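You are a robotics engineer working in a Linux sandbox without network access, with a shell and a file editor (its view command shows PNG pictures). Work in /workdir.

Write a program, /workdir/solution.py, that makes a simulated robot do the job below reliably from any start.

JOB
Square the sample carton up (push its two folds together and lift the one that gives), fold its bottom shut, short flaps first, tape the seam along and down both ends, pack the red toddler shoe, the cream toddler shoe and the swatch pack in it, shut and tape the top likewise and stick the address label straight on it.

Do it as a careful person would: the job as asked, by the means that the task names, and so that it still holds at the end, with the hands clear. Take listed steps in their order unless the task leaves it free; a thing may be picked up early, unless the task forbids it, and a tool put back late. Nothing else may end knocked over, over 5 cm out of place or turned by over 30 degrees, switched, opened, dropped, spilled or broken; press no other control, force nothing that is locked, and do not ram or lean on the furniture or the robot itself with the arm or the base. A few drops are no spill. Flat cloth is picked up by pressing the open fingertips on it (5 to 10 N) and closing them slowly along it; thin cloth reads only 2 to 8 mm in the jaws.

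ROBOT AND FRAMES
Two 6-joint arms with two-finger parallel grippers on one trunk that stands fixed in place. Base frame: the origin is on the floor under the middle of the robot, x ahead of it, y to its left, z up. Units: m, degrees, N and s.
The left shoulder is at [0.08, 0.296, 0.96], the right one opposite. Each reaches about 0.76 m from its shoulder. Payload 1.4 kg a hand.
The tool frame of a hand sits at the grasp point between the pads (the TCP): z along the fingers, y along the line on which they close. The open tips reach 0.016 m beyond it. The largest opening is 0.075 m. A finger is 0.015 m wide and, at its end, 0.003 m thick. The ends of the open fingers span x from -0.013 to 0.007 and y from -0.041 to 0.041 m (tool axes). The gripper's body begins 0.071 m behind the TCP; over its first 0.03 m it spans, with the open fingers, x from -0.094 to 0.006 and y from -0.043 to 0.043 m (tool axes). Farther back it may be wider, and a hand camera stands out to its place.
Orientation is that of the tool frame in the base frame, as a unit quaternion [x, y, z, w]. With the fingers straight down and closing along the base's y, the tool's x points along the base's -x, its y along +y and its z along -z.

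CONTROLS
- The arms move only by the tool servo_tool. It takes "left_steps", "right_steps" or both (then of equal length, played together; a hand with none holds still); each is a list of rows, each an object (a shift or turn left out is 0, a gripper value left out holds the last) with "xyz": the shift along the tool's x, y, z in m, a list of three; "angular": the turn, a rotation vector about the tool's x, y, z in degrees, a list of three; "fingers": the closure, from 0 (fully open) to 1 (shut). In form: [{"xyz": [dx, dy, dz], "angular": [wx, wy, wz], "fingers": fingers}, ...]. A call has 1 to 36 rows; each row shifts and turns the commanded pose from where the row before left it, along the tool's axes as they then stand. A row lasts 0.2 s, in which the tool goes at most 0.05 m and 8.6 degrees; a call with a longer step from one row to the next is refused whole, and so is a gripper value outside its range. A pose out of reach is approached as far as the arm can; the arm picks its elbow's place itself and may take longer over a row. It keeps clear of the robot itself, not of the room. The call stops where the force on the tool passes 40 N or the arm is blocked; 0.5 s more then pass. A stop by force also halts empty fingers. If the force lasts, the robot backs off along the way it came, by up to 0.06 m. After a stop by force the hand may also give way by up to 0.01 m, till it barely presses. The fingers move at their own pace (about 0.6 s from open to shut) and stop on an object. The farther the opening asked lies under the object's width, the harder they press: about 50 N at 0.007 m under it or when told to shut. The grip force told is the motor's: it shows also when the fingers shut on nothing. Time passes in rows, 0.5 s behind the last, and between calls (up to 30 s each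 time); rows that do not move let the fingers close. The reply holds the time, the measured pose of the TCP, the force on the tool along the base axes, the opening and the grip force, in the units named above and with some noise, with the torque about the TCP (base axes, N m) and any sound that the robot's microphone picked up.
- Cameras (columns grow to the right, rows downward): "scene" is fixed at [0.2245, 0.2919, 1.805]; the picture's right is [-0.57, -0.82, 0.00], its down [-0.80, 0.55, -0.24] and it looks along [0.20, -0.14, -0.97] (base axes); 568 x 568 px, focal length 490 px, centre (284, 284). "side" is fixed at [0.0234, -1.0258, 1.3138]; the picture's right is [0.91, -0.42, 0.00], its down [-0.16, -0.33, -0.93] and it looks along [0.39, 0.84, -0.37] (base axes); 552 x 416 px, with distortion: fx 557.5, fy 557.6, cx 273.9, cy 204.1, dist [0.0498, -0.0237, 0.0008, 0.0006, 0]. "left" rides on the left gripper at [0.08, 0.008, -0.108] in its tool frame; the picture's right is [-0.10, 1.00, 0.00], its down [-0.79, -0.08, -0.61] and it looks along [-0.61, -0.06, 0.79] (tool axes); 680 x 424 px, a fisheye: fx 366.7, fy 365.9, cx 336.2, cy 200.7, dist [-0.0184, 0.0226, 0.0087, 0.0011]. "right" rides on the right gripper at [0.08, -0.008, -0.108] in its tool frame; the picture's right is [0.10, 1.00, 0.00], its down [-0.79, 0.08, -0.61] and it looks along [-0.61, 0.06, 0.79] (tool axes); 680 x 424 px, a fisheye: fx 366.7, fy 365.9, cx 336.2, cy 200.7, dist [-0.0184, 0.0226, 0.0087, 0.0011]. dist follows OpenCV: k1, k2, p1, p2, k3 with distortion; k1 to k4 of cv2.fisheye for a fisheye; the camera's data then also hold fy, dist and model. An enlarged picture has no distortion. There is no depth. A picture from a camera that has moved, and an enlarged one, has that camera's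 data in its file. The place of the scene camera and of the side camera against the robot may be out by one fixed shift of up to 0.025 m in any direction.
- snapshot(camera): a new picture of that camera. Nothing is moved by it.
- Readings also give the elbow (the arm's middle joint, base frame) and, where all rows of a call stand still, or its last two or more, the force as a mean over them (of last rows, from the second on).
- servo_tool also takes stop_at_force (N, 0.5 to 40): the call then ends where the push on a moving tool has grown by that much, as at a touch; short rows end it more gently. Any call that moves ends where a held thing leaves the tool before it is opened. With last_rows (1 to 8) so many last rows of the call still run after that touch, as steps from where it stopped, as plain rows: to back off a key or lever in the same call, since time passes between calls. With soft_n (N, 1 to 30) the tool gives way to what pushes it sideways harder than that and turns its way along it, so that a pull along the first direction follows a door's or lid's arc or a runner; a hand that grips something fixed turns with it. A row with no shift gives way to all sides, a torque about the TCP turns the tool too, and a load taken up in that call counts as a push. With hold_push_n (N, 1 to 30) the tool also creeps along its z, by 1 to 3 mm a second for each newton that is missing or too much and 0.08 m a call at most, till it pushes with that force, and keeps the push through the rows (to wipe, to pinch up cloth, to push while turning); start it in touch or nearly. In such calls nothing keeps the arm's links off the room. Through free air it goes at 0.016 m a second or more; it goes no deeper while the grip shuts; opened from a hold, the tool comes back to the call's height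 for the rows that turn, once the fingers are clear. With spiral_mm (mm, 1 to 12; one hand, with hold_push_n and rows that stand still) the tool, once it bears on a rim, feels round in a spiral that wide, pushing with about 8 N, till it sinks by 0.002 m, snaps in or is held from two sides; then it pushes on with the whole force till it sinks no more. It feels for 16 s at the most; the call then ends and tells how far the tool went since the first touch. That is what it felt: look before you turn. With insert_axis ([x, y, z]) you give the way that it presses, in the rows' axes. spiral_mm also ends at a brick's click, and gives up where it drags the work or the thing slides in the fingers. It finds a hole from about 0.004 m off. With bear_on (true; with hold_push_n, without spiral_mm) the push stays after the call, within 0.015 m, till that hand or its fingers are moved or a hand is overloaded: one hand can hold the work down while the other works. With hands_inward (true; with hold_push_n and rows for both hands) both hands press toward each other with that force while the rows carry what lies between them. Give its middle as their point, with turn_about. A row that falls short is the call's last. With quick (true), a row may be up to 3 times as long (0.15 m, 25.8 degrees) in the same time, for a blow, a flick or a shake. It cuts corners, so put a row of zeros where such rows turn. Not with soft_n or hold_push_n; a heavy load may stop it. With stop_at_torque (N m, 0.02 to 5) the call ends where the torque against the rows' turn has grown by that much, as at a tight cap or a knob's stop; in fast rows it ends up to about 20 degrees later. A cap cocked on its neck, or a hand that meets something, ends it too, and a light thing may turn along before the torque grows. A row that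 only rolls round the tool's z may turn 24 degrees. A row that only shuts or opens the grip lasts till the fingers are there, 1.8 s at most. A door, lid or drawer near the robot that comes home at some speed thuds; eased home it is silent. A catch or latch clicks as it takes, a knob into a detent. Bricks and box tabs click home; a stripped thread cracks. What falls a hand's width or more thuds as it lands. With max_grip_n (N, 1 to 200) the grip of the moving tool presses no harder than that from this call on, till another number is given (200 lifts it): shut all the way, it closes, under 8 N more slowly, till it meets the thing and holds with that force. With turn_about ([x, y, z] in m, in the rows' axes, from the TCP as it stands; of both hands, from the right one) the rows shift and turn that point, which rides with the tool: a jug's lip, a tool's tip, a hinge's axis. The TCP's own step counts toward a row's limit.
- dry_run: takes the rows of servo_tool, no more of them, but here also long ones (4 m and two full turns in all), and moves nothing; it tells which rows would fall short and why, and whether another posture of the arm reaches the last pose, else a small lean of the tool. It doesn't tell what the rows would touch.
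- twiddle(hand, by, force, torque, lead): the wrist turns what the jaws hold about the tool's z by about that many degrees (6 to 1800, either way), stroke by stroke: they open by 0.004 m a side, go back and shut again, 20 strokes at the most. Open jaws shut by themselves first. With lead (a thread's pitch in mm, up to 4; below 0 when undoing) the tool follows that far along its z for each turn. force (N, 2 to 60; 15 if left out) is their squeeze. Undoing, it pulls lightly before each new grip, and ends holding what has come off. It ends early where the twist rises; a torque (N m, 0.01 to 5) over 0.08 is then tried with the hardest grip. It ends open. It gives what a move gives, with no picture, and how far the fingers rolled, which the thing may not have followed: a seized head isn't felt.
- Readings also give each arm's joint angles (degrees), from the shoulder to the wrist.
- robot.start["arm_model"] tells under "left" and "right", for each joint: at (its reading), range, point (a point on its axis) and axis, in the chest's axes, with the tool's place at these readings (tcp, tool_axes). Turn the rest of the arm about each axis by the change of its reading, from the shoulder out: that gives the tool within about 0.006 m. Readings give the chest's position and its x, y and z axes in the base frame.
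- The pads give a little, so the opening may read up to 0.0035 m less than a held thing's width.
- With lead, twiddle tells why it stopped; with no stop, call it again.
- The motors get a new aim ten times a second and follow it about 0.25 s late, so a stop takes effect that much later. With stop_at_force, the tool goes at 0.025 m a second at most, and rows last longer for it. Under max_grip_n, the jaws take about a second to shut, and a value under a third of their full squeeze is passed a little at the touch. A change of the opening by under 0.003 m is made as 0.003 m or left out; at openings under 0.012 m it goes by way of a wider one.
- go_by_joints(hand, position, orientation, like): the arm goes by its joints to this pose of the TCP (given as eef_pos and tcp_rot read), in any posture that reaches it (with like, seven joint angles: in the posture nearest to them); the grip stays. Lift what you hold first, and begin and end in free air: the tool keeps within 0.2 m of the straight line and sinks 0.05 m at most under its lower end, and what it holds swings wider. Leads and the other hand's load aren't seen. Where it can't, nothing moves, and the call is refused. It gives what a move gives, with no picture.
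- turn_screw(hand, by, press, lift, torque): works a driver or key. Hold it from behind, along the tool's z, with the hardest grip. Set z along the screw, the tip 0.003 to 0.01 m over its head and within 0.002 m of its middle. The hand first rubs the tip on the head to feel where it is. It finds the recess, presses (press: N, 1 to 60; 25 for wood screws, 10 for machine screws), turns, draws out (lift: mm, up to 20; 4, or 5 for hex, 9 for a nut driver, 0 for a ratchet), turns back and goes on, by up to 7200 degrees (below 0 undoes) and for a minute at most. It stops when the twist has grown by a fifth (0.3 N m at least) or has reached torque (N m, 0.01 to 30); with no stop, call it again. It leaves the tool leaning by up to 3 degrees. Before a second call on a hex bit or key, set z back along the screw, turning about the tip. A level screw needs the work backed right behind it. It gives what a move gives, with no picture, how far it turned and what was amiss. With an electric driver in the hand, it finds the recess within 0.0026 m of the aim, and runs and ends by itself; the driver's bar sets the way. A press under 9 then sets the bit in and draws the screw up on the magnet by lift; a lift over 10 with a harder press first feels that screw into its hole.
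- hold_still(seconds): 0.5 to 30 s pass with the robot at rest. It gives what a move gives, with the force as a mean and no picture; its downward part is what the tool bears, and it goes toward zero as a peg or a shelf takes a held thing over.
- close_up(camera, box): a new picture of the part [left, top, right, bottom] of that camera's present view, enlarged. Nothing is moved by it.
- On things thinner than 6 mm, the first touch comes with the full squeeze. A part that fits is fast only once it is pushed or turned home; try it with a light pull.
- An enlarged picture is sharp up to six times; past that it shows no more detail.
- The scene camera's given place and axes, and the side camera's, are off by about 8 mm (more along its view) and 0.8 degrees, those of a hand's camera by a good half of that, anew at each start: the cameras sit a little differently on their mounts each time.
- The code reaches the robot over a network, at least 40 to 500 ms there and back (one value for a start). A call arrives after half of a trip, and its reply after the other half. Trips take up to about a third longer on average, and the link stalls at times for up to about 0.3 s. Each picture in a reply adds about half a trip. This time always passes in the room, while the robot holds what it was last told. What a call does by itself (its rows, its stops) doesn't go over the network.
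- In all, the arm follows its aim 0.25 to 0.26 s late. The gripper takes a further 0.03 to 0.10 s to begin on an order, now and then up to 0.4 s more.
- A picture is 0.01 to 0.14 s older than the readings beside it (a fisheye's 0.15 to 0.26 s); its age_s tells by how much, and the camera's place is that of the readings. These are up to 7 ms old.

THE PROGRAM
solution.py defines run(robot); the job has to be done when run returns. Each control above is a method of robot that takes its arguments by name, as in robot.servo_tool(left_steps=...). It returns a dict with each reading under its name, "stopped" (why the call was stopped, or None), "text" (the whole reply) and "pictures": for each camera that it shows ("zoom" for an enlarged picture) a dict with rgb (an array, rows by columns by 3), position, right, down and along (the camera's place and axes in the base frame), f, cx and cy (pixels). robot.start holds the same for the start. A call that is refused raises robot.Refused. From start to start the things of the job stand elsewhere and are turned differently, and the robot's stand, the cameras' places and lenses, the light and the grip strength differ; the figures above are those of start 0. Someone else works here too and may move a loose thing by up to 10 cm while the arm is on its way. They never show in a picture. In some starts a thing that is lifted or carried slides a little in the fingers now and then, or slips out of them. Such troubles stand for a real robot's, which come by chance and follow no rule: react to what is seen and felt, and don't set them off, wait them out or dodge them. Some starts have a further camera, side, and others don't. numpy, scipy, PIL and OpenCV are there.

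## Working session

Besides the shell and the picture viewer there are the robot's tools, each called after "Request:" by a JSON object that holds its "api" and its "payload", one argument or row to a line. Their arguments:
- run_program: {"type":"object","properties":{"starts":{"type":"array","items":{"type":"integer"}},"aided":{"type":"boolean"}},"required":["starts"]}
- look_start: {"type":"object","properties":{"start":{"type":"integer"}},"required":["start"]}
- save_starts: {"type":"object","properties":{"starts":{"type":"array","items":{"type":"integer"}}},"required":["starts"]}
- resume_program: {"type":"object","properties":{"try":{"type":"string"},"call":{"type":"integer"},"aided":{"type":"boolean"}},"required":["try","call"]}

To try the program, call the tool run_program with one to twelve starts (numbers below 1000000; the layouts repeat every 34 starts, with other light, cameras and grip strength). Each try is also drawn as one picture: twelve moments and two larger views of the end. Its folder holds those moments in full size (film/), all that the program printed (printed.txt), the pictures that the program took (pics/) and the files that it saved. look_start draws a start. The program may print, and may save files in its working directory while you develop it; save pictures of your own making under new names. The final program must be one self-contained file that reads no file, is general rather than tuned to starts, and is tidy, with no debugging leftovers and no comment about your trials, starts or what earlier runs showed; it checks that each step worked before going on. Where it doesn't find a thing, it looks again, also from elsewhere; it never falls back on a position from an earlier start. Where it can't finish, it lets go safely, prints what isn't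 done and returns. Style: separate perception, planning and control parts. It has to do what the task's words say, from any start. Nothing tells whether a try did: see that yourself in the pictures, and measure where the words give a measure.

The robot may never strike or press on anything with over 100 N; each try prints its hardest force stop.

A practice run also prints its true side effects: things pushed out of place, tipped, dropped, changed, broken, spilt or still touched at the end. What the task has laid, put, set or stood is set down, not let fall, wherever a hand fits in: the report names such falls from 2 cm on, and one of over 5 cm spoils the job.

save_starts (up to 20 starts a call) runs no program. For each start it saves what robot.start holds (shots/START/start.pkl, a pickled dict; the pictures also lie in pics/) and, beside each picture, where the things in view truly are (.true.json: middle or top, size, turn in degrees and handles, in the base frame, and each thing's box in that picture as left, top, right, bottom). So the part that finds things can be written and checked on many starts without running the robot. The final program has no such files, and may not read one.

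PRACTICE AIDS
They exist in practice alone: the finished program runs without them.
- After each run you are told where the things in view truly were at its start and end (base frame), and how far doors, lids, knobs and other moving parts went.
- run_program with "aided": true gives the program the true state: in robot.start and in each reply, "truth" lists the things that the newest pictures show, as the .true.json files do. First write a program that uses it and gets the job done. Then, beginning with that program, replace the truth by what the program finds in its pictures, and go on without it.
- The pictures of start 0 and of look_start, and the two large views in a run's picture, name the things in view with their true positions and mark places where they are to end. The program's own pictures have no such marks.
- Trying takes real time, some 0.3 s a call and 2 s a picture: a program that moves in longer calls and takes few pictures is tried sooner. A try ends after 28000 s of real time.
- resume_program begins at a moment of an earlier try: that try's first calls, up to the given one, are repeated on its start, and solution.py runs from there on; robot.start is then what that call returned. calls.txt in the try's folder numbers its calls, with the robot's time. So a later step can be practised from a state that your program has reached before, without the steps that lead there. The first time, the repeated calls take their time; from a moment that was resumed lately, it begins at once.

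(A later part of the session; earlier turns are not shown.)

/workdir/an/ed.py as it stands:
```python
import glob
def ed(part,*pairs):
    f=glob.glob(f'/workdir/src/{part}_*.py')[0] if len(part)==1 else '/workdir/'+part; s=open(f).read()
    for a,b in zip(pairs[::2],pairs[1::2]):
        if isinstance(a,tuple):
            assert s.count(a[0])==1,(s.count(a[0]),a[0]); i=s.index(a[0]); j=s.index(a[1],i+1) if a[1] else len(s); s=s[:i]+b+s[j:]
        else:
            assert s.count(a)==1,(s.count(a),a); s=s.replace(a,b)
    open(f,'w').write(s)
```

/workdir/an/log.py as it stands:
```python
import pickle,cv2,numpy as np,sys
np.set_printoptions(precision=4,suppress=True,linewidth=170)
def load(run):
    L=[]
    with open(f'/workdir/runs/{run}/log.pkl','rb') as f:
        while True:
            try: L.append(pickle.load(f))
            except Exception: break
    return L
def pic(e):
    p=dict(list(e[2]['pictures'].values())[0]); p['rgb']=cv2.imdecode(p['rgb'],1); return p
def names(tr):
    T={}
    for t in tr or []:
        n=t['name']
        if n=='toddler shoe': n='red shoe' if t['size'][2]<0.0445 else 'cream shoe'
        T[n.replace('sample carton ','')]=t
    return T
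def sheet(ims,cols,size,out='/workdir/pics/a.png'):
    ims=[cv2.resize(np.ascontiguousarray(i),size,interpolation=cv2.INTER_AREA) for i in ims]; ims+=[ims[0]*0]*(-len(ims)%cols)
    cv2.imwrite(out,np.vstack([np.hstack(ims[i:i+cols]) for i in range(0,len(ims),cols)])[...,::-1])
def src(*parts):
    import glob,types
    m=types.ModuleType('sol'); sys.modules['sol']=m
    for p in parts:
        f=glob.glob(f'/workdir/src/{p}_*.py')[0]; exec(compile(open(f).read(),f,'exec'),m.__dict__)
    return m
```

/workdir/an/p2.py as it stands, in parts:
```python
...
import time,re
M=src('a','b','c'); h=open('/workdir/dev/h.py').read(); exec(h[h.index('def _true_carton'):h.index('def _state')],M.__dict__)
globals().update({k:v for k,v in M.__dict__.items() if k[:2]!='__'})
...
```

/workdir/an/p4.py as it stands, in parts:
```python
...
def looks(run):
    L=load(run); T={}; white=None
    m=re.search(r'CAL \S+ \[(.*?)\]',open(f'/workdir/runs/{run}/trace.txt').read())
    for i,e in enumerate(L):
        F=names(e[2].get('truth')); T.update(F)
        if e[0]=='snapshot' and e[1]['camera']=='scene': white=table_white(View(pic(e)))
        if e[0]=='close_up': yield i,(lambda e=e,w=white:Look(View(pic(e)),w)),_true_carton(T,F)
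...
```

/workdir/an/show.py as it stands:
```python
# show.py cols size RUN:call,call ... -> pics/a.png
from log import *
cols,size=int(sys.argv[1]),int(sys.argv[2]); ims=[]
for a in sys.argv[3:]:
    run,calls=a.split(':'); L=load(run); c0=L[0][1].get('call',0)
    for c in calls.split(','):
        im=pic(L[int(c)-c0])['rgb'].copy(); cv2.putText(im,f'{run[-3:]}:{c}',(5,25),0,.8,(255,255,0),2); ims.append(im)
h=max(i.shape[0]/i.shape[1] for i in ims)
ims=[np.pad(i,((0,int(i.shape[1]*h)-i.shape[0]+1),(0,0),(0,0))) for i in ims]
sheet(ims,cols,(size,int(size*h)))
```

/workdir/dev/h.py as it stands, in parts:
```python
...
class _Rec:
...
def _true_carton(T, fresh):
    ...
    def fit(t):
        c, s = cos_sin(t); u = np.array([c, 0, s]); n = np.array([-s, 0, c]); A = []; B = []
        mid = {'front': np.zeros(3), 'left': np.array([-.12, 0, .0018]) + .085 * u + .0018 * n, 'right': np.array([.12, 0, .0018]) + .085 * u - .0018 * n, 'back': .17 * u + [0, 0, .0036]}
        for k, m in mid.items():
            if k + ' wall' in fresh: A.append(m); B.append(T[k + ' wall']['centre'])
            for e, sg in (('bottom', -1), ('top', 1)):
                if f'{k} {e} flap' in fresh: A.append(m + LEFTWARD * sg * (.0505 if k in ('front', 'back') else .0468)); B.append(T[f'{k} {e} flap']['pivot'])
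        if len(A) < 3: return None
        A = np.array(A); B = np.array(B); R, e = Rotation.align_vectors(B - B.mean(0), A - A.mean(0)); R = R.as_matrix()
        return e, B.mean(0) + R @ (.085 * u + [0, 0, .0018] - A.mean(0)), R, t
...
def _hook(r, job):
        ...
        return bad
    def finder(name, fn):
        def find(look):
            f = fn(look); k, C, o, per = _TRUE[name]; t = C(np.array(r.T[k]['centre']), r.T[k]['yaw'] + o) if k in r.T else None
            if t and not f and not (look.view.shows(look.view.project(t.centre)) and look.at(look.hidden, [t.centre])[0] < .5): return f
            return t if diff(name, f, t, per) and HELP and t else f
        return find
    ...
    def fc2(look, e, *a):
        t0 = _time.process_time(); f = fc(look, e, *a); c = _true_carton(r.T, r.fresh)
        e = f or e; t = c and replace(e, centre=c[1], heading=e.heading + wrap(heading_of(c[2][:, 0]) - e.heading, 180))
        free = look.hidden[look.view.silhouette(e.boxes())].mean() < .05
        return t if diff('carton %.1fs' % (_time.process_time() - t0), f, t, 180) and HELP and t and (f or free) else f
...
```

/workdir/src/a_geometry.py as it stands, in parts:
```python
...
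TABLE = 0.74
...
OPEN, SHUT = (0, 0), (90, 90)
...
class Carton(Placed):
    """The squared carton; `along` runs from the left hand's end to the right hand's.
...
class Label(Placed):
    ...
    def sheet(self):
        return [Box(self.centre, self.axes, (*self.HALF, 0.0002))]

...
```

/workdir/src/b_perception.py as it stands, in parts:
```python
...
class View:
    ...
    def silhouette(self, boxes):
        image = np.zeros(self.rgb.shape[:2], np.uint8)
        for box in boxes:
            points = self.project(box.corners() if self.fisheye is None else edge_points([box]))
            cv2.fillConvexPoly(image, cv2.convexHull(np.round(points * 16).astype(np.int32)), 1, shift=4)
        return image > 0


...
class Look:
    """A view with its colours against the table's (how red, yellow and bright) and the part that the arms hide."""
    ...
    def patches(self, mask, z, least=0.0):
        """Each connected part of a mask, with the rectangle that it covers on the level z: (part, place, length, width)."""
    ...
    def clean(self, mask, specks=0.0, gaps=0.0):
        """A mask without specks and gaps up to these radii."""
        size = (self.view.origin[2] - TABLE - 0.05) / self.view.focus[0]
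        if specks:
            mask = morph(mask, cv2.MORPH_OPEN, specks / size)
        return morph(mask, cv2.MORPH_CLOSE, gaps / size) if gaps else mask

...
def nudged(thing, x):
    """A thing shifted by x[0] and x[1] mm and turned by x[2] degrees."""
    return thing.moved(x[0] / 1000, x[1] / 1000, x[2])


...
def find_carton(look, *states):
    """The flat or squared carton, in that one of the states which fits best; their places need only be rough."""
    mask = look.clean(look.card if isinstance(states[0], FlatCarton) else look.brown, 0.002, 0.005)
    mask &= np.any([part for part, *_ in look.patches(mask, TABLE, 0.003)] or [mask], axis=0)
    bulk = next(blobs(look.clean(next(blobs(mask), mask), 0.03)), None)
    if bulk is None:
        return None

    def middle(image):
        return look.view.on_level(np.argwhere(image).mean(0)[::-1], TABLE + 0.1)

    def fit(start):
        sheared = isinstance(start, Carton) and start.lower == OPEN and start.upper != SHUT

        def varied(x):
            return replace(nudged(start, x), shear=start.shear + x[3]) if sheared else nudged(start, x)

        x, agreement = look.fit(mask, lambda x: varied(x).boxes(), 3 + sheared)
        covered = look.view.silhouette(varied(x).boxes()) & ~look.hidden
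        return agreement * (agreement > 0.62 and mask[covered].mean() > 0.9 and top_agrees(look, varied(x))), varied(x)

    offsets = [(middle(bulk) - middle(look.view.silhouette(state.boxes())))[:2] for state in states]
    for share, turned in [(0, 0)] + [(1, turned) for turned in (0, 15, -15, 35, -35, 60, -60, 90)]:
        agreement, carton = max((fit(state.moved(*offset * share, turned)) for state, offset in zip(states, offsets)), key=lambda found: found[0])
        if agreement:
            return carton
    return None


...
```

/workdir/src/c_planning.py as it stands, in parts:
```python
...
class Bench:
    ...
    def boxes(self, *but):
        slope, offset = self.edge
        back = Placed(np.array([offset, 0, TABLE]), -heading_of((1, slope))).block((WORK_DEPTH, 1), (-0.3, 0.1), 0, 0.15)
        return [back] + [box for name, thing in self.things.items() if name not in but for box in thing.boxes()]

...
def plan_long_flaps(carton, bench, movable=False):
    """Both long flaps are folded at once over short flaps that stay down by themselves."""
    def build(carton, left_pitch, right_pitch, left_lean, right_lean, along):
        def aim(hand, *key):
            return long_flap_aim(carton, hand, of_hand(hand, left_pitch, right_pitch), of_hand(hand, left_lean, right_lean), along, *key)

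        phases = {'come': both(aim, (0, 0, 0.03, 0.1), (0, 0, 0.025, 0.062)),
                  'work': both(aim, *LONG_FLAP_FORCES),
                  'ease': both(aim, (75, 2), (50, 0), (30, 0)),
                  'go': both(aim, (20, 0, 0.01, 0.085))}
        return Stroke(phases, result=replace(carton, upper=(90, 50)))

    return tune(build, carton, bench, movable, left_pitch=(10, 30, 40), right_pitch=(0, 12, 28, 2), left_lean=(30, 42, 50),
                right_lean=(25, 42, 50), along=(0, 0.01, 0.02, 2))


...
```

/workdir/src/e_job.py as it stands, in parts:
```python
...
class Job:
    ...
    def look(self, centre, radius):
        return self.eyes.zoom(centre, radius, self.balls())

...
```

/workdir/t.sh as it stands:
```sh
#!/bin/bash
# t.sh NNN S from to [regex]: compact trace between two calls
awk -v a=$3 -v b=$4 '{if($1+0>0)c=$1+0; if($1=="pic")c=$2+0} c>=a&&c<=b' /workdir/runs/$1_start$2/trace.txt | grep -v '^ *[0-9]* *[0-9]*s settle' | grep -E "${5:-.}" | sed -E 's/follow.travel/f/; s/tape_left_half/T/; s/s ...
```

```bash
cd /workdir/an && python3 show.py 3 420 039_start41:427,439,435 && cat p4.py
```

```text
from p2 import *
from p2 import _true_carton
def looks(run):
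    L=load(run); T={}; white=None
    m=re.search(r'CAL \S+ \[(.*?)\]',open(f'/workdir/runs/{run}/trace.txt').read())
    for i,e in enumerate(L):
        F=names(e[2].get('truth')); T.update(F)
        if e[0]=='snapshot' and e[1]['camera']=='scene': white=table_white(View(pic(e)))
        if e[0]=='close_up': yield i,(lambda e=e,w=white:Look(View(pic(e)),w)),_true_carton(T,F)
if __name__=='__main__':
  for run,S in (('038_start46',{65:(OPEN,OPEN),119:(SHUT,OPEN),128:(SHUT,OPEN),180:(SHUT,OPEN),189:(OPEN,SHUT,True),198:(OPEN,SHUT)}),('038_start39',{64:(OPEN,OPEN)}),('038_start37',{66:(OPEN,OPEN)}),('038_start34',{62:(OPEN,OPEN)})):
    for i,lk,c in looks(run):
        if i not in S: continue
        lk=lk(); t=Carton(c[1],wrap(heading_of(c[2][:,0])+90,180)-90,*S[i]); t0=time.time(); f=find_carton(lk,t); print(run,i,dd(f,t),f and round(f.shear),c[3],round(time.time()-t0,1))
        f=f or t; z=TABLE+(.177 if f.lying else .187)
        g=lambda im,a,o:np.median(lk.at(im,[f.spot(a,b,z) for b in o])); A=(np.arange(12)-5.5)*.02
        if i>100:
          for im in (lk.red,lk.yellow): print('    ',np.round([g(im,a,(-.014,-.008,.008,.014))-g(im,a,(-.04,-.034,.034,.04)) for a in A],2))
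          print('     bright',np.percentile(lk.at(lk.bright,[f.spot(a,b,z) for a in np.linspace(-.11,.11,23) for b in np.linspace(-.04,.04,5)]),[10,30,50,70,90]).round(2))
```

View /workdir/pics/a.png

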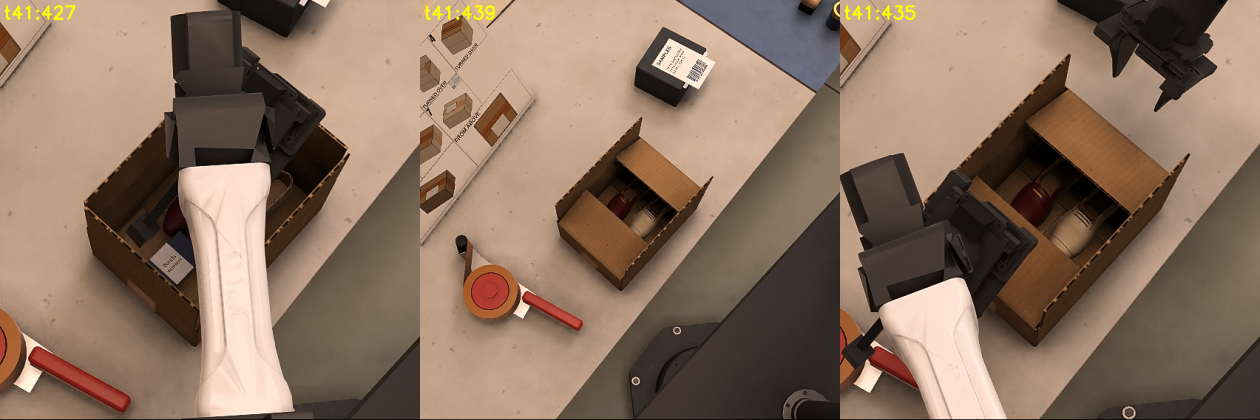

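```bash
cd /workdir/an && cat > q6.py <<'EOF'
from p4 import *
ims=[]
for i,lk,c in looks('039_start41'):
    if i in (435,437,439):
        lk=lk(); mask=lk.clean(lk.brown,.002,.005); t=Carton(np.array([.437,-.069,.74]),-88.3,(66,0),SHUT)
        x,a=lk.fit(mask,lambda x:nudged(t,x).boxes(),3); cov=lk.view.silhouette(nudged(t,x).boxes()); print(x,a,mask[cov].mean())
        ims.append(np.dstack([mask*255,cov*255,lk.brown*255]).astype(np.uint8))
sheet(ims,3,(400,400))
EOF
python3 q6.py
```

```text
[-15.1725  10.6928  -1.2339  -2.2565] 0.6862745098039216 0.6659652231697862
[-16.1604  11.0318  -0.538   -1.6492] 0.9714285714285714 0.8691784314070219
[-16.5927  11.5352  -0.4639  -1.6633] 0.9666666666666667 0.8650651275251541
```

View /workdir/pics/a.png

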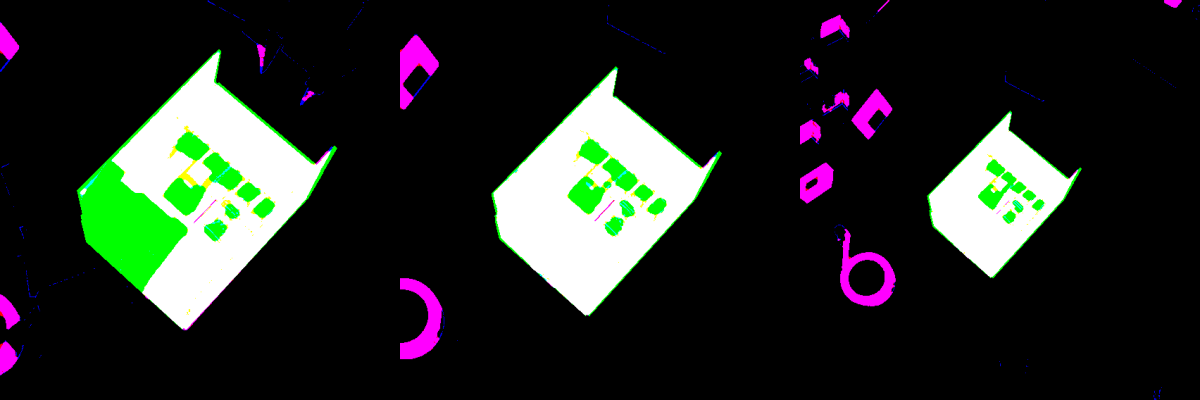

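```bash
cd /workdir/an && cat > /tmp/e.py <<'EOF'
from ed import ed
ed('b', "    mask &= np.any([part for part, *_ in look.patches(mask, TABLE, 0.003)] or [mask], axis=0)", "    mask = np.any([part for part, *_ in look.patches(mask, TABLE, 0.003)] or [mask], axis=0)",
"mask[covered].mean() > 0.9 and", "(mask | look.dark | look.reddish)[covered].mean() > 0.88 and")
ed('c', "along=(0, 0.01, 0.02, 2))", "along=(0, 0, 0.012, 2))")
ed('dev/h.py', "    def finder(name, fn):\n", """    li = Look.__init__; seef = open('see.pkl', 'wb')
    def li2(self, view, white, balls=()): li(self, view, white, balls); self.args = white, balls, r.calls
    Look.__init__ = li2
    def rec(name, look, args, f, t):
        d = lambda o: o and (type(o).__name__, vars(o))
        _pk.dump((name, look.view.origin, look.view.axes, *look.args, [d(a) for a in args], d(f), d(t)), seef); seef.flush()
    def finder(name, fn):
""", "            if t and not f and not (look", "            rec(name, look, (), f, t)\n            if t and not f and not (look",
"        e = f or e; t = c and", "        a = (e, *a); e = f or e; t = c and", "        free = look.hidden[", "        rec('carton', look, a, f, t); free = look.hidden[",
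"        if len(A) < 3: return None\n", "        if len(A) < 3 or np.linalg.svd(np.array(A) - np.mean(A, 0))[1][1] < .02: return None\n")
EOF
PYTHONPATH=. python3 /tmp/e.py; cd ..; grep -E '===' runs/039_start46/trace.txt | tail -3; ./t.sh 039 46 235 325 | grep -vE 'pic|aside|PLAN' | sed -E 's/c\[.*w[0-9]+//; s/[bt]:[-0-9,]+//g' | cut -c1-150
```

```text
=== 9 turn the free end to the right (call 238, real 735s)
=== 10 pack the red shoe (call 266, real 802s)
=== 11 pack the cream shoe (call 327, real 948s)
236 grip left 0.059 -> 0.0593 ('swatch pack', True, 'in tool', '[9 -5 11]', 'at', '[409 -180 760]', -89.0, 1)
237 pack.GO l[-1 2 9]   
 SEE carton 0.2s [411 -105] -88.8 err [4 -4] -0.7 
=== 9 turn the free end to the right (call 238, real 735s)
239 f.come l[-1 3 4] r[-1 4 2]   
240 come.handle l[1 1 1] r[2 1 3]   
243 handle.SQUEEZE l[-5 2 -4]f7 r[6 -2 2]f7   
244 handle.WORK l[-6 2 -6]f7 r[2 1 0]f7   
245 handle.EASE l[0 -3 2] r[0 3 -2]   
246 handle.GO l[-3 -2 -1] r[1 -3 -6]   
 SEE carton 0.3s [412 -110] -35.5 err [3 -2] -0.7 
249 f.come l[1 1 2] r[2 0 2]   
250 come.handle l[1 3 -2] r[3 0 6]   
252 handle.SQUEEZE l[3 0 6]f7 r[-1 -5 -4]f7   
253 handle.WORK l[-1 2 -1]f7 r[5 -4 -5]f7   
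254 handle.EASE l[2 -1 5] r[-1 0 -4]   
255 handle.GO l[0 0 1] r[-2 1 -6]   
 SEE carton 0.3s [409 -106] 61.0 err [2 -3] -0.7 
258 f.come l[10 -1 7] r[1 -3 0]   
259 come.handle l[-5 2 -4] r[0 -3 -1]   
262 handle.SQUEEZE l[3 0 9]f6 r[-1 -2 -2]f6   
263 handle.WORK l[5 0 8]f7 r[1 -4 -3]f7   
264 handle.EASE l[1 -5 7] r[2 1 -1]   
265 handle.GO l[-2 -1 3] r[1 0 0]   
 SEE carton 0.3s [410 -106] 91.2 err [3 -3] -0.9 
=== 10 pack the red shoe (call 266, real 802s)
 SEE red shoe [445 327] -175.3 err [10 -3] -0.3 
270 f.come l[-2 2 -2]   
271 come.take l[1 -1 3]   
273 take.GRASP l[-4 -3 -4]   
276 grip left 0.000 -> 0.0400 ('red shoe', True, 'in tool', '[25 -5 -15]', 'at', '[435 322 762]', -1.0, 1)
278 take.LIFT l[0 0 0]   H[41 -4 18] y-5 t0 
!! Trying again: stopped in row 5 (left hand): the held thing left the tool; the commanded pose is now the measured one.
279 draw_back.let_go l[1 -1 2] r[0 0 0]   
 SEE carton 0.1s [410 -107] -88.7 
 SEE red shoe [447 318] 174.6 err [10 -3] -0.4 
285 f.come l[3 2 5]   
286 come.take l[3 -2 5]   
288 take.GRASP l[-3 0 -4]   
292 grip left 0.000 -> 0.0000 ('red shoe', True, 'in tool', '[46 -7 -21]', 'at', '[432 316 762]', -10.0, 0)
294 grip left 0.075 -> 0.0749 ('red shoe', True, 'in tool', '[48 -7 -22]', 'at', '[432 316 762]', -10.0, 0)
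!! Trying again: the fingers missed the red shoe.
295 draw_back.let_go l[-10 2 -10] r[0 -1 -5]   
 SEE carton 0.2s [410 -107] -88.8 
 SEE red shoe [442 313] 169.2 err [10 -3] -0.8 
301 f.come l[-3 2 1]   
302 come.take l[-2 -1 -2]   
304 take.GRASP l[-1 -2 -2]   
308 grip left 0.000 -> 0.0330 ('red shoe', True, 'in tool', '[-34 -2 26]', 'at', '[498 300 762]', -8.0, 0)
310 take.LIFT l[0 0 2]   H[-31 -3 28] y-9 t0 
312 f.come l[3 0 4]   H[-33 -5 35] y-87 t3 
315 pack l[-1 1 -2]    H[-36 -3 27] y-87 t16 
316 pack l[-1 -1 -3]    H[-35 -2 11] y-86 t46 
317 pack l[-1 -2 2]    H[-34 -6 4] y-86 t59 
318 pack l[-1 -1 3]    H[-33 -6 3] y-86 t63 
319 pack l[-1 0 0]   H[-33 -5 2] y-85 t64 
320 pack l[-7 9 -17]   H[-31 -3 0] y-88 t67 
321 pack.SET l[-7 12 -23]   H[-31 -2 -1] y-89 t67 
323 grip left 0.052 -> 0.0515 ('red shoe', True, 'in tool', '[-57 5 -21]', 'at', '[450 -202 820]', -87.0, 67)
324 pack.GO l[1 0 11]   
 SEE carton 0.9s NONE 
```

```bash
cd /workdir/an && grep -E 'pic' ../runs/039_start46/trace.txt | awk '$2>266 && $2<326' | tr -s ' \n' ' '; python3 show.py 3 420 039_start46:275,291,307,311,322,269
```

```text
 pic 268 close_up scene pic 275 snapshot left pic 281 close_up scene pic 283 close_up scene pic 291 snapshot left pic 297 close_up scene pic 299 close_up scene pic 307 snapshot left pic 311 snapshot left pic 322 snapshot left pic 325 close_up scene Traceback (most recent call last):
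  File "/workdir/an/show.py", line 7, in <module>
    im=pic(L[int(c)-c0])['rgb'].copy(); cv2.putText(im,f'{run[-3:]}:{c}',(5,25),0,.8,(255,255,0),2); ims.append(im)
       ~~~^^^^^^^^^^^^^^
  File "/workdir/an/log.py", line 11, in pic
    p=dict(list(e[2]['pictures'].values())[0]); p['rgb']=cv2.imdecode(p['rgb'],1); return p
           ~~~~~~~~~~~~~~~~~~~~~~~~~~~~~~~^^^
IndexError: list index out of range
```

View /workdir/pics/a.png

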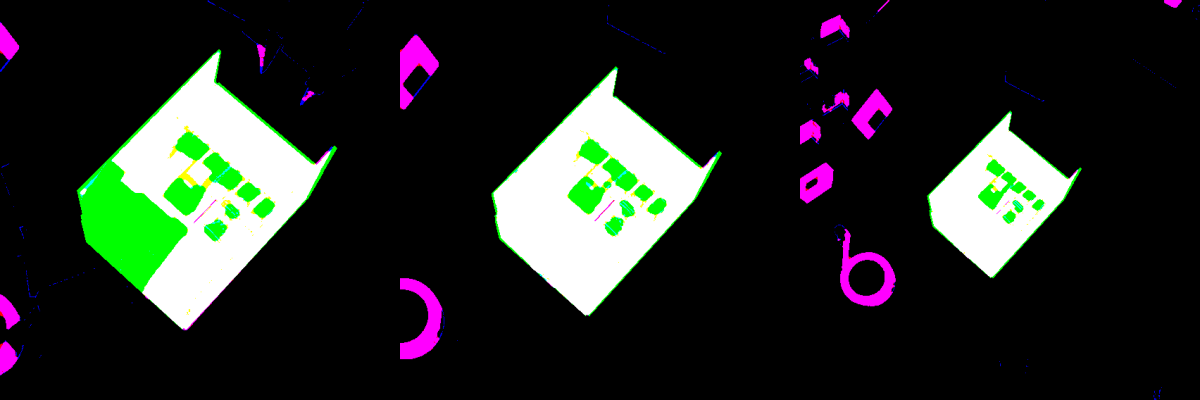

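```bash
cd /workdir/an && python3 show.py 3 440 039_start46:275,291,307,311,322
```

```text
(no output)
```

View /workdir/pics/a.png

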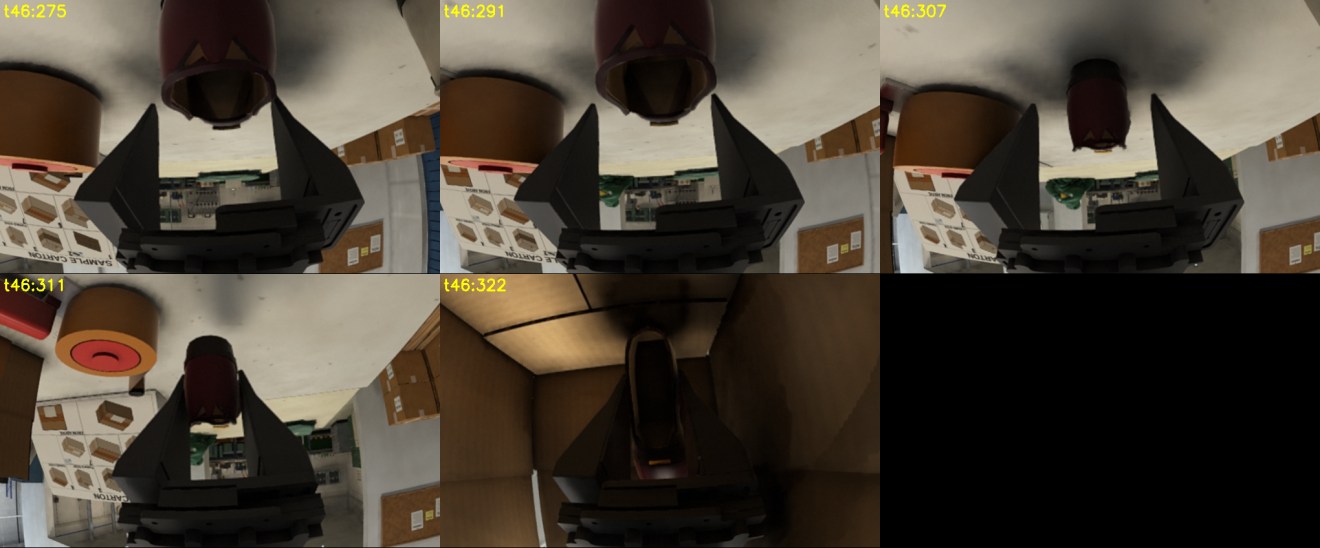

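```bash
cd /workdir; ./t.sh 039 48 78 118 | grep -vE 'aside|PLAN' | sed -E 's/t-8. w[0-9]+//;' | cut -c1-150
```

```text
 pic 79 
 SEE gun [522 172] 6.2 err [8 2] 0.2 
80 f.come l[0 5 -2] c[376 -99 876] h-103  b:97,96,53,53 
81 come.take l[-1 -1 -1] c[376 -99 876] h-103  b:97,-,53,53 
82 take.GRASP l[-1 -1 -1] c[376 -99 876] h-103  b:97,-,53,53 
 pic 83  left
 84 grip left 0.000 -> 0.0218 ('red tape gun', True, 'in tool', '[-43 15 15]', 'at', '[514 170 769]', 7.0, 0)
86 take.LIFT l[-4 -3 -1] c[376 -99 876] h-103  b:97,-,53,53 H[-41 15 17] 
 pic 87  left
88 f.come r[0 -1 0] c[376 -99 876] h-103  b:97,96,53,53 H[-41 15 18] 
89 come.T r[1 1 2] c[376 -99 876] h-103  b:97,96,53,53 H[-41 15 18] 
90 T.HOLD r[-6 1 -2]f15 c[375 -99 876] h-104  b:97,96,90,88 H[-41 15 18] 
91 f.come l[-2 2 -17] c[375 -99 876] h-104  b:97,96,90,88 H[-55 14 14] 
92 come.T l[1 -2 -3] c[375 -99 876] h-104  b:97,96,90,88 H[-56 14 13] 
94 roll.T.PRESS l[-1 3 -1]f8 c[375 -99 876] h-104  b:97,96,90,90 H[-53 17 14] rip
95 roll.T.SEAM l[4 1 1]f8 c[375 -99 876] h-104  b:97,96,90,90 H[-55 18 13] rip rip
96 roll.T.END l[5 0 1]f8 c[375 -99 876] h-104  b:97,96,90,90 H[-56 19 13] rip rip
97 roll.T.ROUND l[-1 1 -5] c[375 -99 876] h-104  b:97,96,90,90 H[-54 17 14] 
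98 roll.T.ROUND l[3 5 -6]f8 r[-6 -1 -2]f17 c[375 -99 876] h-104  b:97,96,90,90 H[-51 15 13] rip
99 roll.T.ROUND l[3 5 -7]f8 c[375 -99 876] h-104  b:97,96,90,90 H[-52 15 13] rip
100 roll.T.ROUND l[5 5 -6]f8 c[375 -99 876] h-104  b:97,96,90,90 H[-51 15 13] 
101 roll.T.ROUND l[5 4 -6]f8 c[375 -99 876] h-104  b:97,96,90,90 H[-51 15 14] rip
102 roll.T.ROUND l[7 4 -4]f8 c[375 -99 876] h-104  b:97,96,90,90 H[-51 17 13] 
103 T.ROUND.EASE l[4 0 -2] r[-6 0 -2]f15 c[375 -99 876] h-104  b:97,96,90,90 H[-55 18 14] 
104 T.ROUND.CUT l[-1 -3 0] c[375 -99 876] h-104  b:97,96,90,90 H[-55 19 14] snap
105 T.ROUND.GO l[0 -1 -2] c[375 -99 876] h-104  b:97,96,90,90 H[-53 17 13] 
106 T.ROUND.RELEASE r[0 -1 -3] c[375 -99 876] h-103  b:97,96,90,90 H[-54 16 13] 
107 f.come l[1 2 1] c[375 -99 876] h-104  b:97,96,90,90 H[-42 16 19] 
108 come.put_back.T.ROUND l[0 0 -1] c[375 -99 876] h-104  b:97,96,90,90 H[-41 15 18] 
109 put_back.T.ROUND l[-5 3 -3] c[375 -99 876] h-104  b:97,96,90,90 H[-43 15 17] 
 pic 110  left
111 grip left 0.055 -> 0.0548 ('red tape gun', True, 'in tool', '[-56 11 11]', 'at', '[518 167 769]', 5.0, 0)
112 put_back.T.ROUND l[5 0 12] c[375 -99 876] h-104  b:97,96,90,90 
 pic 113 
 SEE carton 0.3s [381 -98] -104.4 err [5 0] -0.4 shear 2 
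!! Trying again: the tape does not cover the seam.
114 draw_back.let_go.tape l[1 0 7] r[0 1 1] c[375 -99 876] h-104  b:97,96,90,90 
 pic 116 
 SEE carton 0.2s [381 -98] -104.4 err [156 119] 75.6 shear 2 BAD
 pic 118 
 SEE gun [526 168] 5.2 err [8 1] 0.2 
```

```bash
cd /workdir; ls; wc src/*.py; cat mk.sh; cat t.sh; cat dev/h.py; cat an/ed.py
```

```text
__pycache__
an
b.sh
bak
dev
last.sh
mk.sh
mont.py
pics
plot.py
runs
shots
solution.py
src
start0
t.sh
v.sh
   351   1685  13075 src/a_geometry.py
   462   2800  25038 src/b_perception.py
   688   4941  39668 src/c_planning.py
   164    886   8216 src/d_control.py
   518   2052  22782 src/e_job.py
  2183  12364 108779 total
#!/bin/bash
cd /workdir; (cat src/[a-e]_*.py; echo "RES='$RES'.split(); STOP=${STOP:-99}; HELP=${HELP:-1}; SHOTS=${SHOTS:-1}; RETRY=${RETRY:-0}"; cat dev/h.py $EXTRA) > solution.py && python3 -m py_compile solution.py
#!/bin/bash
# t.sh NNN S from to [regex]: compact trace between two calls
awk -v a=$3 -v b=$4 '{if($1+0>0)c=$1+0; if($1=="pic")c=$2+0} c>=a&&c<=b' /workdir/runs/$1_start$2/trace.txt | grep -v '^ *[0-9]* *[0-9]*s settle' | grep -E "${5:-.}" | sed -E 's/follow.travel/f/; s/tape_left_half/T/; s/stand_aside/aside/; s/\.tries//; s/ +/ /g; s/^ ?([0-9]+) [0-9]+s/\1/; s/ [bt]:[-01,]*( |$)/ /g; s/ [bt]:[-01,]*( |$)/ /g; s/close_up scene|snapshot//' | cut -c1-170

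# ---------------- dev harness ----------------
import sys as _sys, pickle as _pk, time as _time, traceback as _tb, os as _os
np.set_printoptions(precision=3, suppress=True, linewidth=200)
_logf = None
_print = print
def _p(*a):
    _print(*a, file=_logf, flush=True)
def _print2(*a):
    _p('!!', *a); _print(*a)
class _Rec:
    def __init__(s, robot, calls):
        s._r = robot; s.Refused = robot.Refused; s._f = open('log.pkl', 'wb'); s.calls = calls; s.start = robot.start; s.T = {}; s.fresh = set(); s.npic = 0; s.time = 0
        s._note(robot.start); _pk.dump(('start', {'call': calls}, s._code(robot.start)), s._f)
    def _note(s, r):
        s.time = r.get('time', s.time); s.fresh = set()
        for t in r.get('truth') or []:
            n = t['name']
            if n == 'toddler shoe': n = 'red shoe' if t['size'][2] < 0.0445 else 'cream shoe'
            n = n.replace('sample carton ', ''); s.T[n] = t; s.fresh.add(n)
    @staticmethod
    def _code(r): return {**r, 'pictures': {k: {**p, 'rgb': cv2.imencode('.png', np.asarray(p['rgb'], np.uint8))[1]} for k, p in r.get('pictures', {}).items()}}
    def __getattr__(s, name):
        def call(**kw):
            r = getattr(s._r, name)(**kw); s.calls += 1; s._note(r); _pk.dump((name, kw, s._code(r)), s._f); s._f.flush()
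            if r.get('pictures'): _p('   pic', s.calls, name, kw['camera'])
            return r
        return call
def _true_carton(T, fresh):
    th = [abs(o - T[k]['now']) for k, o in (('right wall', 0), ('left wall', 0), ('back wall', 180)) if k in fresh]
    def fit(t):
        c, s = cos_sin(t); u = np.array([c, 0, s]); n = np.array([-s, 0, c]); A = []; B = []
        mid = {'front': np.zeros(3), 'left': np.array([-.12, 0, .0018]) + .085 * u + .0018 * n, 'right': np.array([.12, 0, .0018]) + .085 * u - .0018 * n, 'back': .17 * u + [0, 0, .0036]}
        for k, m in mid.items():
            if k + ' wall' in fresh: A.append(m); B.append(T[k + ' wall']['centre'])
            for e, sg in (('bottom', -1), ('top', 1)):
                if f'{k} {e} flap' in fresh: A.append(m + LEFTWARD * sg * (.0505 if k in ('front', 'back') else .0468)); B.append(T[f'{k} {e} flap']['pivot'])
        if len(A) < 3 or np.linalg.svd(np.array(A) - np.mean(A, 0))[1][1] < .02: return None
        A = np.array(A); B = np.array(B); R, e = Rotation.align_vectors(B - B.mean(0), A - A.mean(0)); R = R.as_matrix()
        return e, B.mean(0) + R @ (.085 * u + [0, 0, .0018] - A.mean(0)), R, t
    return fit(th[0] if th else 90)
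def _mm(v): return '[' + ' '.join('%d' % round(x * 1000) for x in v) + ']'
def _state(r):
    c = _true_carton(r.T, r.fresh); g = lambda k: '%d' % r.T[k]['now'] if k in r.fresh else '-'
    return ('c%s h%d t%d w%d ' % (_mm(c[1]), heading_of(c[2][:, 0]), math.degrees(math.asin(np.clip(c[2][2, 1], -1, 1))), c[3]) if c else '') + ' '.join(e[0] + ':' + ','.join(g(f'{k} {e} flap') for k in ('left', 'right', 'front', 'back')) for e in ('bottom', 'top'))
_TRUE = {'gun': ('red tape gun', Gun, 0, 360), 'label': ('address label', Label, -90, 360), 'red shoe': ('red shoe', Shoe, 0, 180), 'cream shoe': ('cream shoe', Shoe, 0, 180), 'swatch pack': ('swatch pack', Swatch, 0, 180)}
def _held(r, job):
    k = job.held and _TRUE[job.held.name][0]
    if k not in r.fresh: return ''
    tcp, R = job.arms.pose(job.held.hand); t = r.T[k]
    return 'H%s' % _mm((t['centre'] - tcp) @ R) + (' y%d t%d' % (t['yaw'], t['tilt']) if job.held.name != 'gun' else '')
def _hook(r, job):
    G = globals(); move = Arms.move
    def move2(self, paths, *a, **k):
        f = _sys._getframe(1); tag = []
        while f and len(tag) < 3:
            if isinstance(f.f_locals.get('self'), Job) or f.f_code.co_name == 'settle': tag.append(f.f_code.co_name)
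            ph = f.f_locals.get('phases') or getattr(f.f_locals.get('stroke'), 'phases', None)
            if isinstance(ph, dict):
                tag += [n.upper() for n, p in ph.items() if p is paths or n == f.f_locals.get('name')]; break
            f = f.f_back
        try: move(self, paths, *a, **k)
        finally:
            _p('%3d %4ds %-24s' % (r.calls, r.time, '.'.join(tag)), ' '.join('%s%s%s' % (h[0], _mm(self.lag(h)), 'f%d' % np.linalg.norm(self.aim[h].push) if self.aim[h].push.any() else '') for h in paths), _state(r), _held(r, job), ' '.join(w for w in self.heard.replace(',', ' ').split() if w.isalpha()))
    Arms.move = move2
    grip = Arms.grip
    def grip2(self, hand, opening, *a):
        if SHOTS and not opening: r.snapshot(camera=hand)
        if SHOTS and opening and job.held: r.snapshot(camera=hand)
        grip(self, hand, opening, *a); tcp, R = self.pose(hand)
        n = min((n for n in r.T if n in [v[0] for v in _TRUE.values()]), key=lambda n: np.linalg.norm(tcp - r.T[n]['centre']), default=None)
        _p('%3d grip %s %.3f -> %.4f' % (r.calls, hand, opening, self.opening(hand)), n and (n, n in r.fresh, 'in tool', _mm((r.T[n]['centre'] - tcp) @ R), 'at', _mm(r.T[n]['centre']), r.T[n]['yaw'], r.T[n]['tilt']))
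    Arms.grip = grip2
    def diff(tag, f, t, per):
        bad = f is None or t is not None and (np.linalg.norm((f.centre - t.centre)[:2]) > .014 or abs(wrap(f.heading - t.heading, per)) > 8)
        _p('   SEE', tag, 'NONE' if f is None else '%s %.1f' % (_mm(f.centre[:2]), f.heading), 'err %s %.1f' % (_mm((f.centre - t.centre)[:2]), wrap(f.heading - t.heading, per)) if f and t else '', 'shear %.0f' % f.shear if getattr(f, 'shear', 0) else '', 'BAD' * bool(bad and f))
        return bad
    li = Look.__init__; seef = open('see.pkl', 'wb')
    def li2(self, view, white, balls=()): li(self, view, white, balls); self.args = white, balls, r.calls
    Look.__init__ = li2
    def rec(name, look, args, f, t):
        d = lambda o: o and (type(o).__name__, vars(o))
        _pk.dump((name, look.view.origin, look.view.axes, *look.args, [d(a) for a in args], d(f), d(t)), seef); seef.flush()
    def finder(name, fn):
        def find(look):
            f = fn(look); k, C, o, per = _TRUE[name]; t = C(np.array(r.T[k]['centre']), r.T[k]['yaw'] + o) if k in r.T else None
            rec(name, look, (), f, t)
            if t and not f and not (look.view.shows(look.view.project(t.centre)) and look.at(look.hidden, [t.centre])[0] < .5): return f
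            return t if diff(name, f, t, per) and HELP and t else f
        return find
    for n in FINDERS: FINDERS[n] = finder(n, FINDERS[n])
    fc = G['find_carton']
    def fc2(look, e, *a):
        t0 = _time.process_time(); f = fc(look, e, *a); c = _true_carton(r.T, r.fresh)
        a = (e, *a); e = f or e; t = c and replace(e, centre=c[1], heading=e.heading + wrap(heading_of(c[2][:, 0]) - e.heading, 180))
        rec('carton', look, a, f, t); free = look.hidden[look.view.silhouette(e.boxes())].mean() < .05
        return t if diff('carton %.1fs' % (_time.process_time() - t0), f, t, 180) and HELP and t and (f or free) else f
    G['find_carton'] = fc2
    take = Job.take
    def take2(self, name, phases, balls):
        take(self, name, phases, balls)
        if SHOTS: r.snapshot(camera=self.held.hand)
    Job.take = take2
    ready = Job.ready
    def ready2(self, plan):
        s = ready(self, plan); _p('   PLAN strain %.2f' % s.strain); return s
    Job.ready = ready2
    fr = G['find_route']
    def fr2(*a):
        t0 = _time.process_time(); w = fr(*a)
        if w[1] > .002: _p('   ROUTE', a[0], 'fails by %.3f %.1fs' % (w[1], _time.process_time() - t0))
        return w
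    G['find_route'] = fr2
    solve = Calibration.solve
    def solve2(self):
        a = solve(self); c = _true_carton(r.T, r.fresh); _p('   CAL %.2f' % a, _mm(self.scene_error[0]), {h: (o.round(1), _mm(s)) for h, (o, s) in self.arm_error.items()}, c and _mm((self.flat.centre - c[1])[:2])); return a
    Calibration.solve = solve2
_CLASSES = {c.__name__: c for c in (Arms, Eyes, Bench, Aim, View, Carton, FlatCarton, Gun, Shoe, Swatch, Label, Hold, Placed, Box, Job, Look, Held)}
def run(robot):
    global _logf
    _logf = open('trace.txt', 'w'); r = _Rec(robot, int(RES[1]) if RES else 0); first = 0
    class P(_pk.Pickler):
        def persistent_id(s, o): return 'robot' if o is r else o.__name__ if isinstance(o, type) and _CLASSES.get(o.__name__) is o else None
    class U(_pk.Unpickler):
        def persistent_load(s, i): return r if i == 'robot' else _CLASSES[i]
    if RES: first, job, r.T = U(open(f'/workdir/runs/{RES[0]}/ck{RES[1]}.pkl', 'rb')).load()
    else: job = Job(r)
    globals()['TRIES'] = TRIES if RETRY else 1; globals()['print'] = _print2; _hook(r, job); t0 = _time.time()
    for i, (name, step) in list(enumerate(job.steps()))[first:STOP]:
        job.arms.reading = {k: v for k, v in job.arms.reading.items() if k != 'pictures'}; job.eyes.scene.rgb = job.eyes.scene.rgb[..., :0]
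        P(open(f'ck{r.calls}.pkl', 'wb')).dump((i, job, r.T)); _p(f'=== {i} {name} (call {r.calls}, real {_time.time() - t0:.0f}s)')
        try: step()
        except Exception as e:
            _p(_tb.format_exc()[-900:] if not isinstance(e, Trouble) else 'TROUBLE %s' % e); print('FAILED', i, name, repr(e)[:200]); r.snapshot(camera='scene'); return
    print('done', r.time)
import glob
def ed(part,*pairs):
    f=glob.glob(f'/workdir/src/{part}_*.py')[0] if len(part)==1 else '/workdir/'+part; s=open(f).read()
    for a,b in zip(pairs[::2],pairs[1::2]):
        if isinstance(a,tuple):
            assert s.count(a[0])==1,(s.count(a[0]),a[0]); i=s.index(a[0]); j=s.index(a[1],i+1) if a[1] else len(s); s=s[:i]+b+s[j:]
        else:
            assert s.count(a)==1,(s.count(a),a); s=s.replace(a,b)
    open(f,'w').write(s)
```

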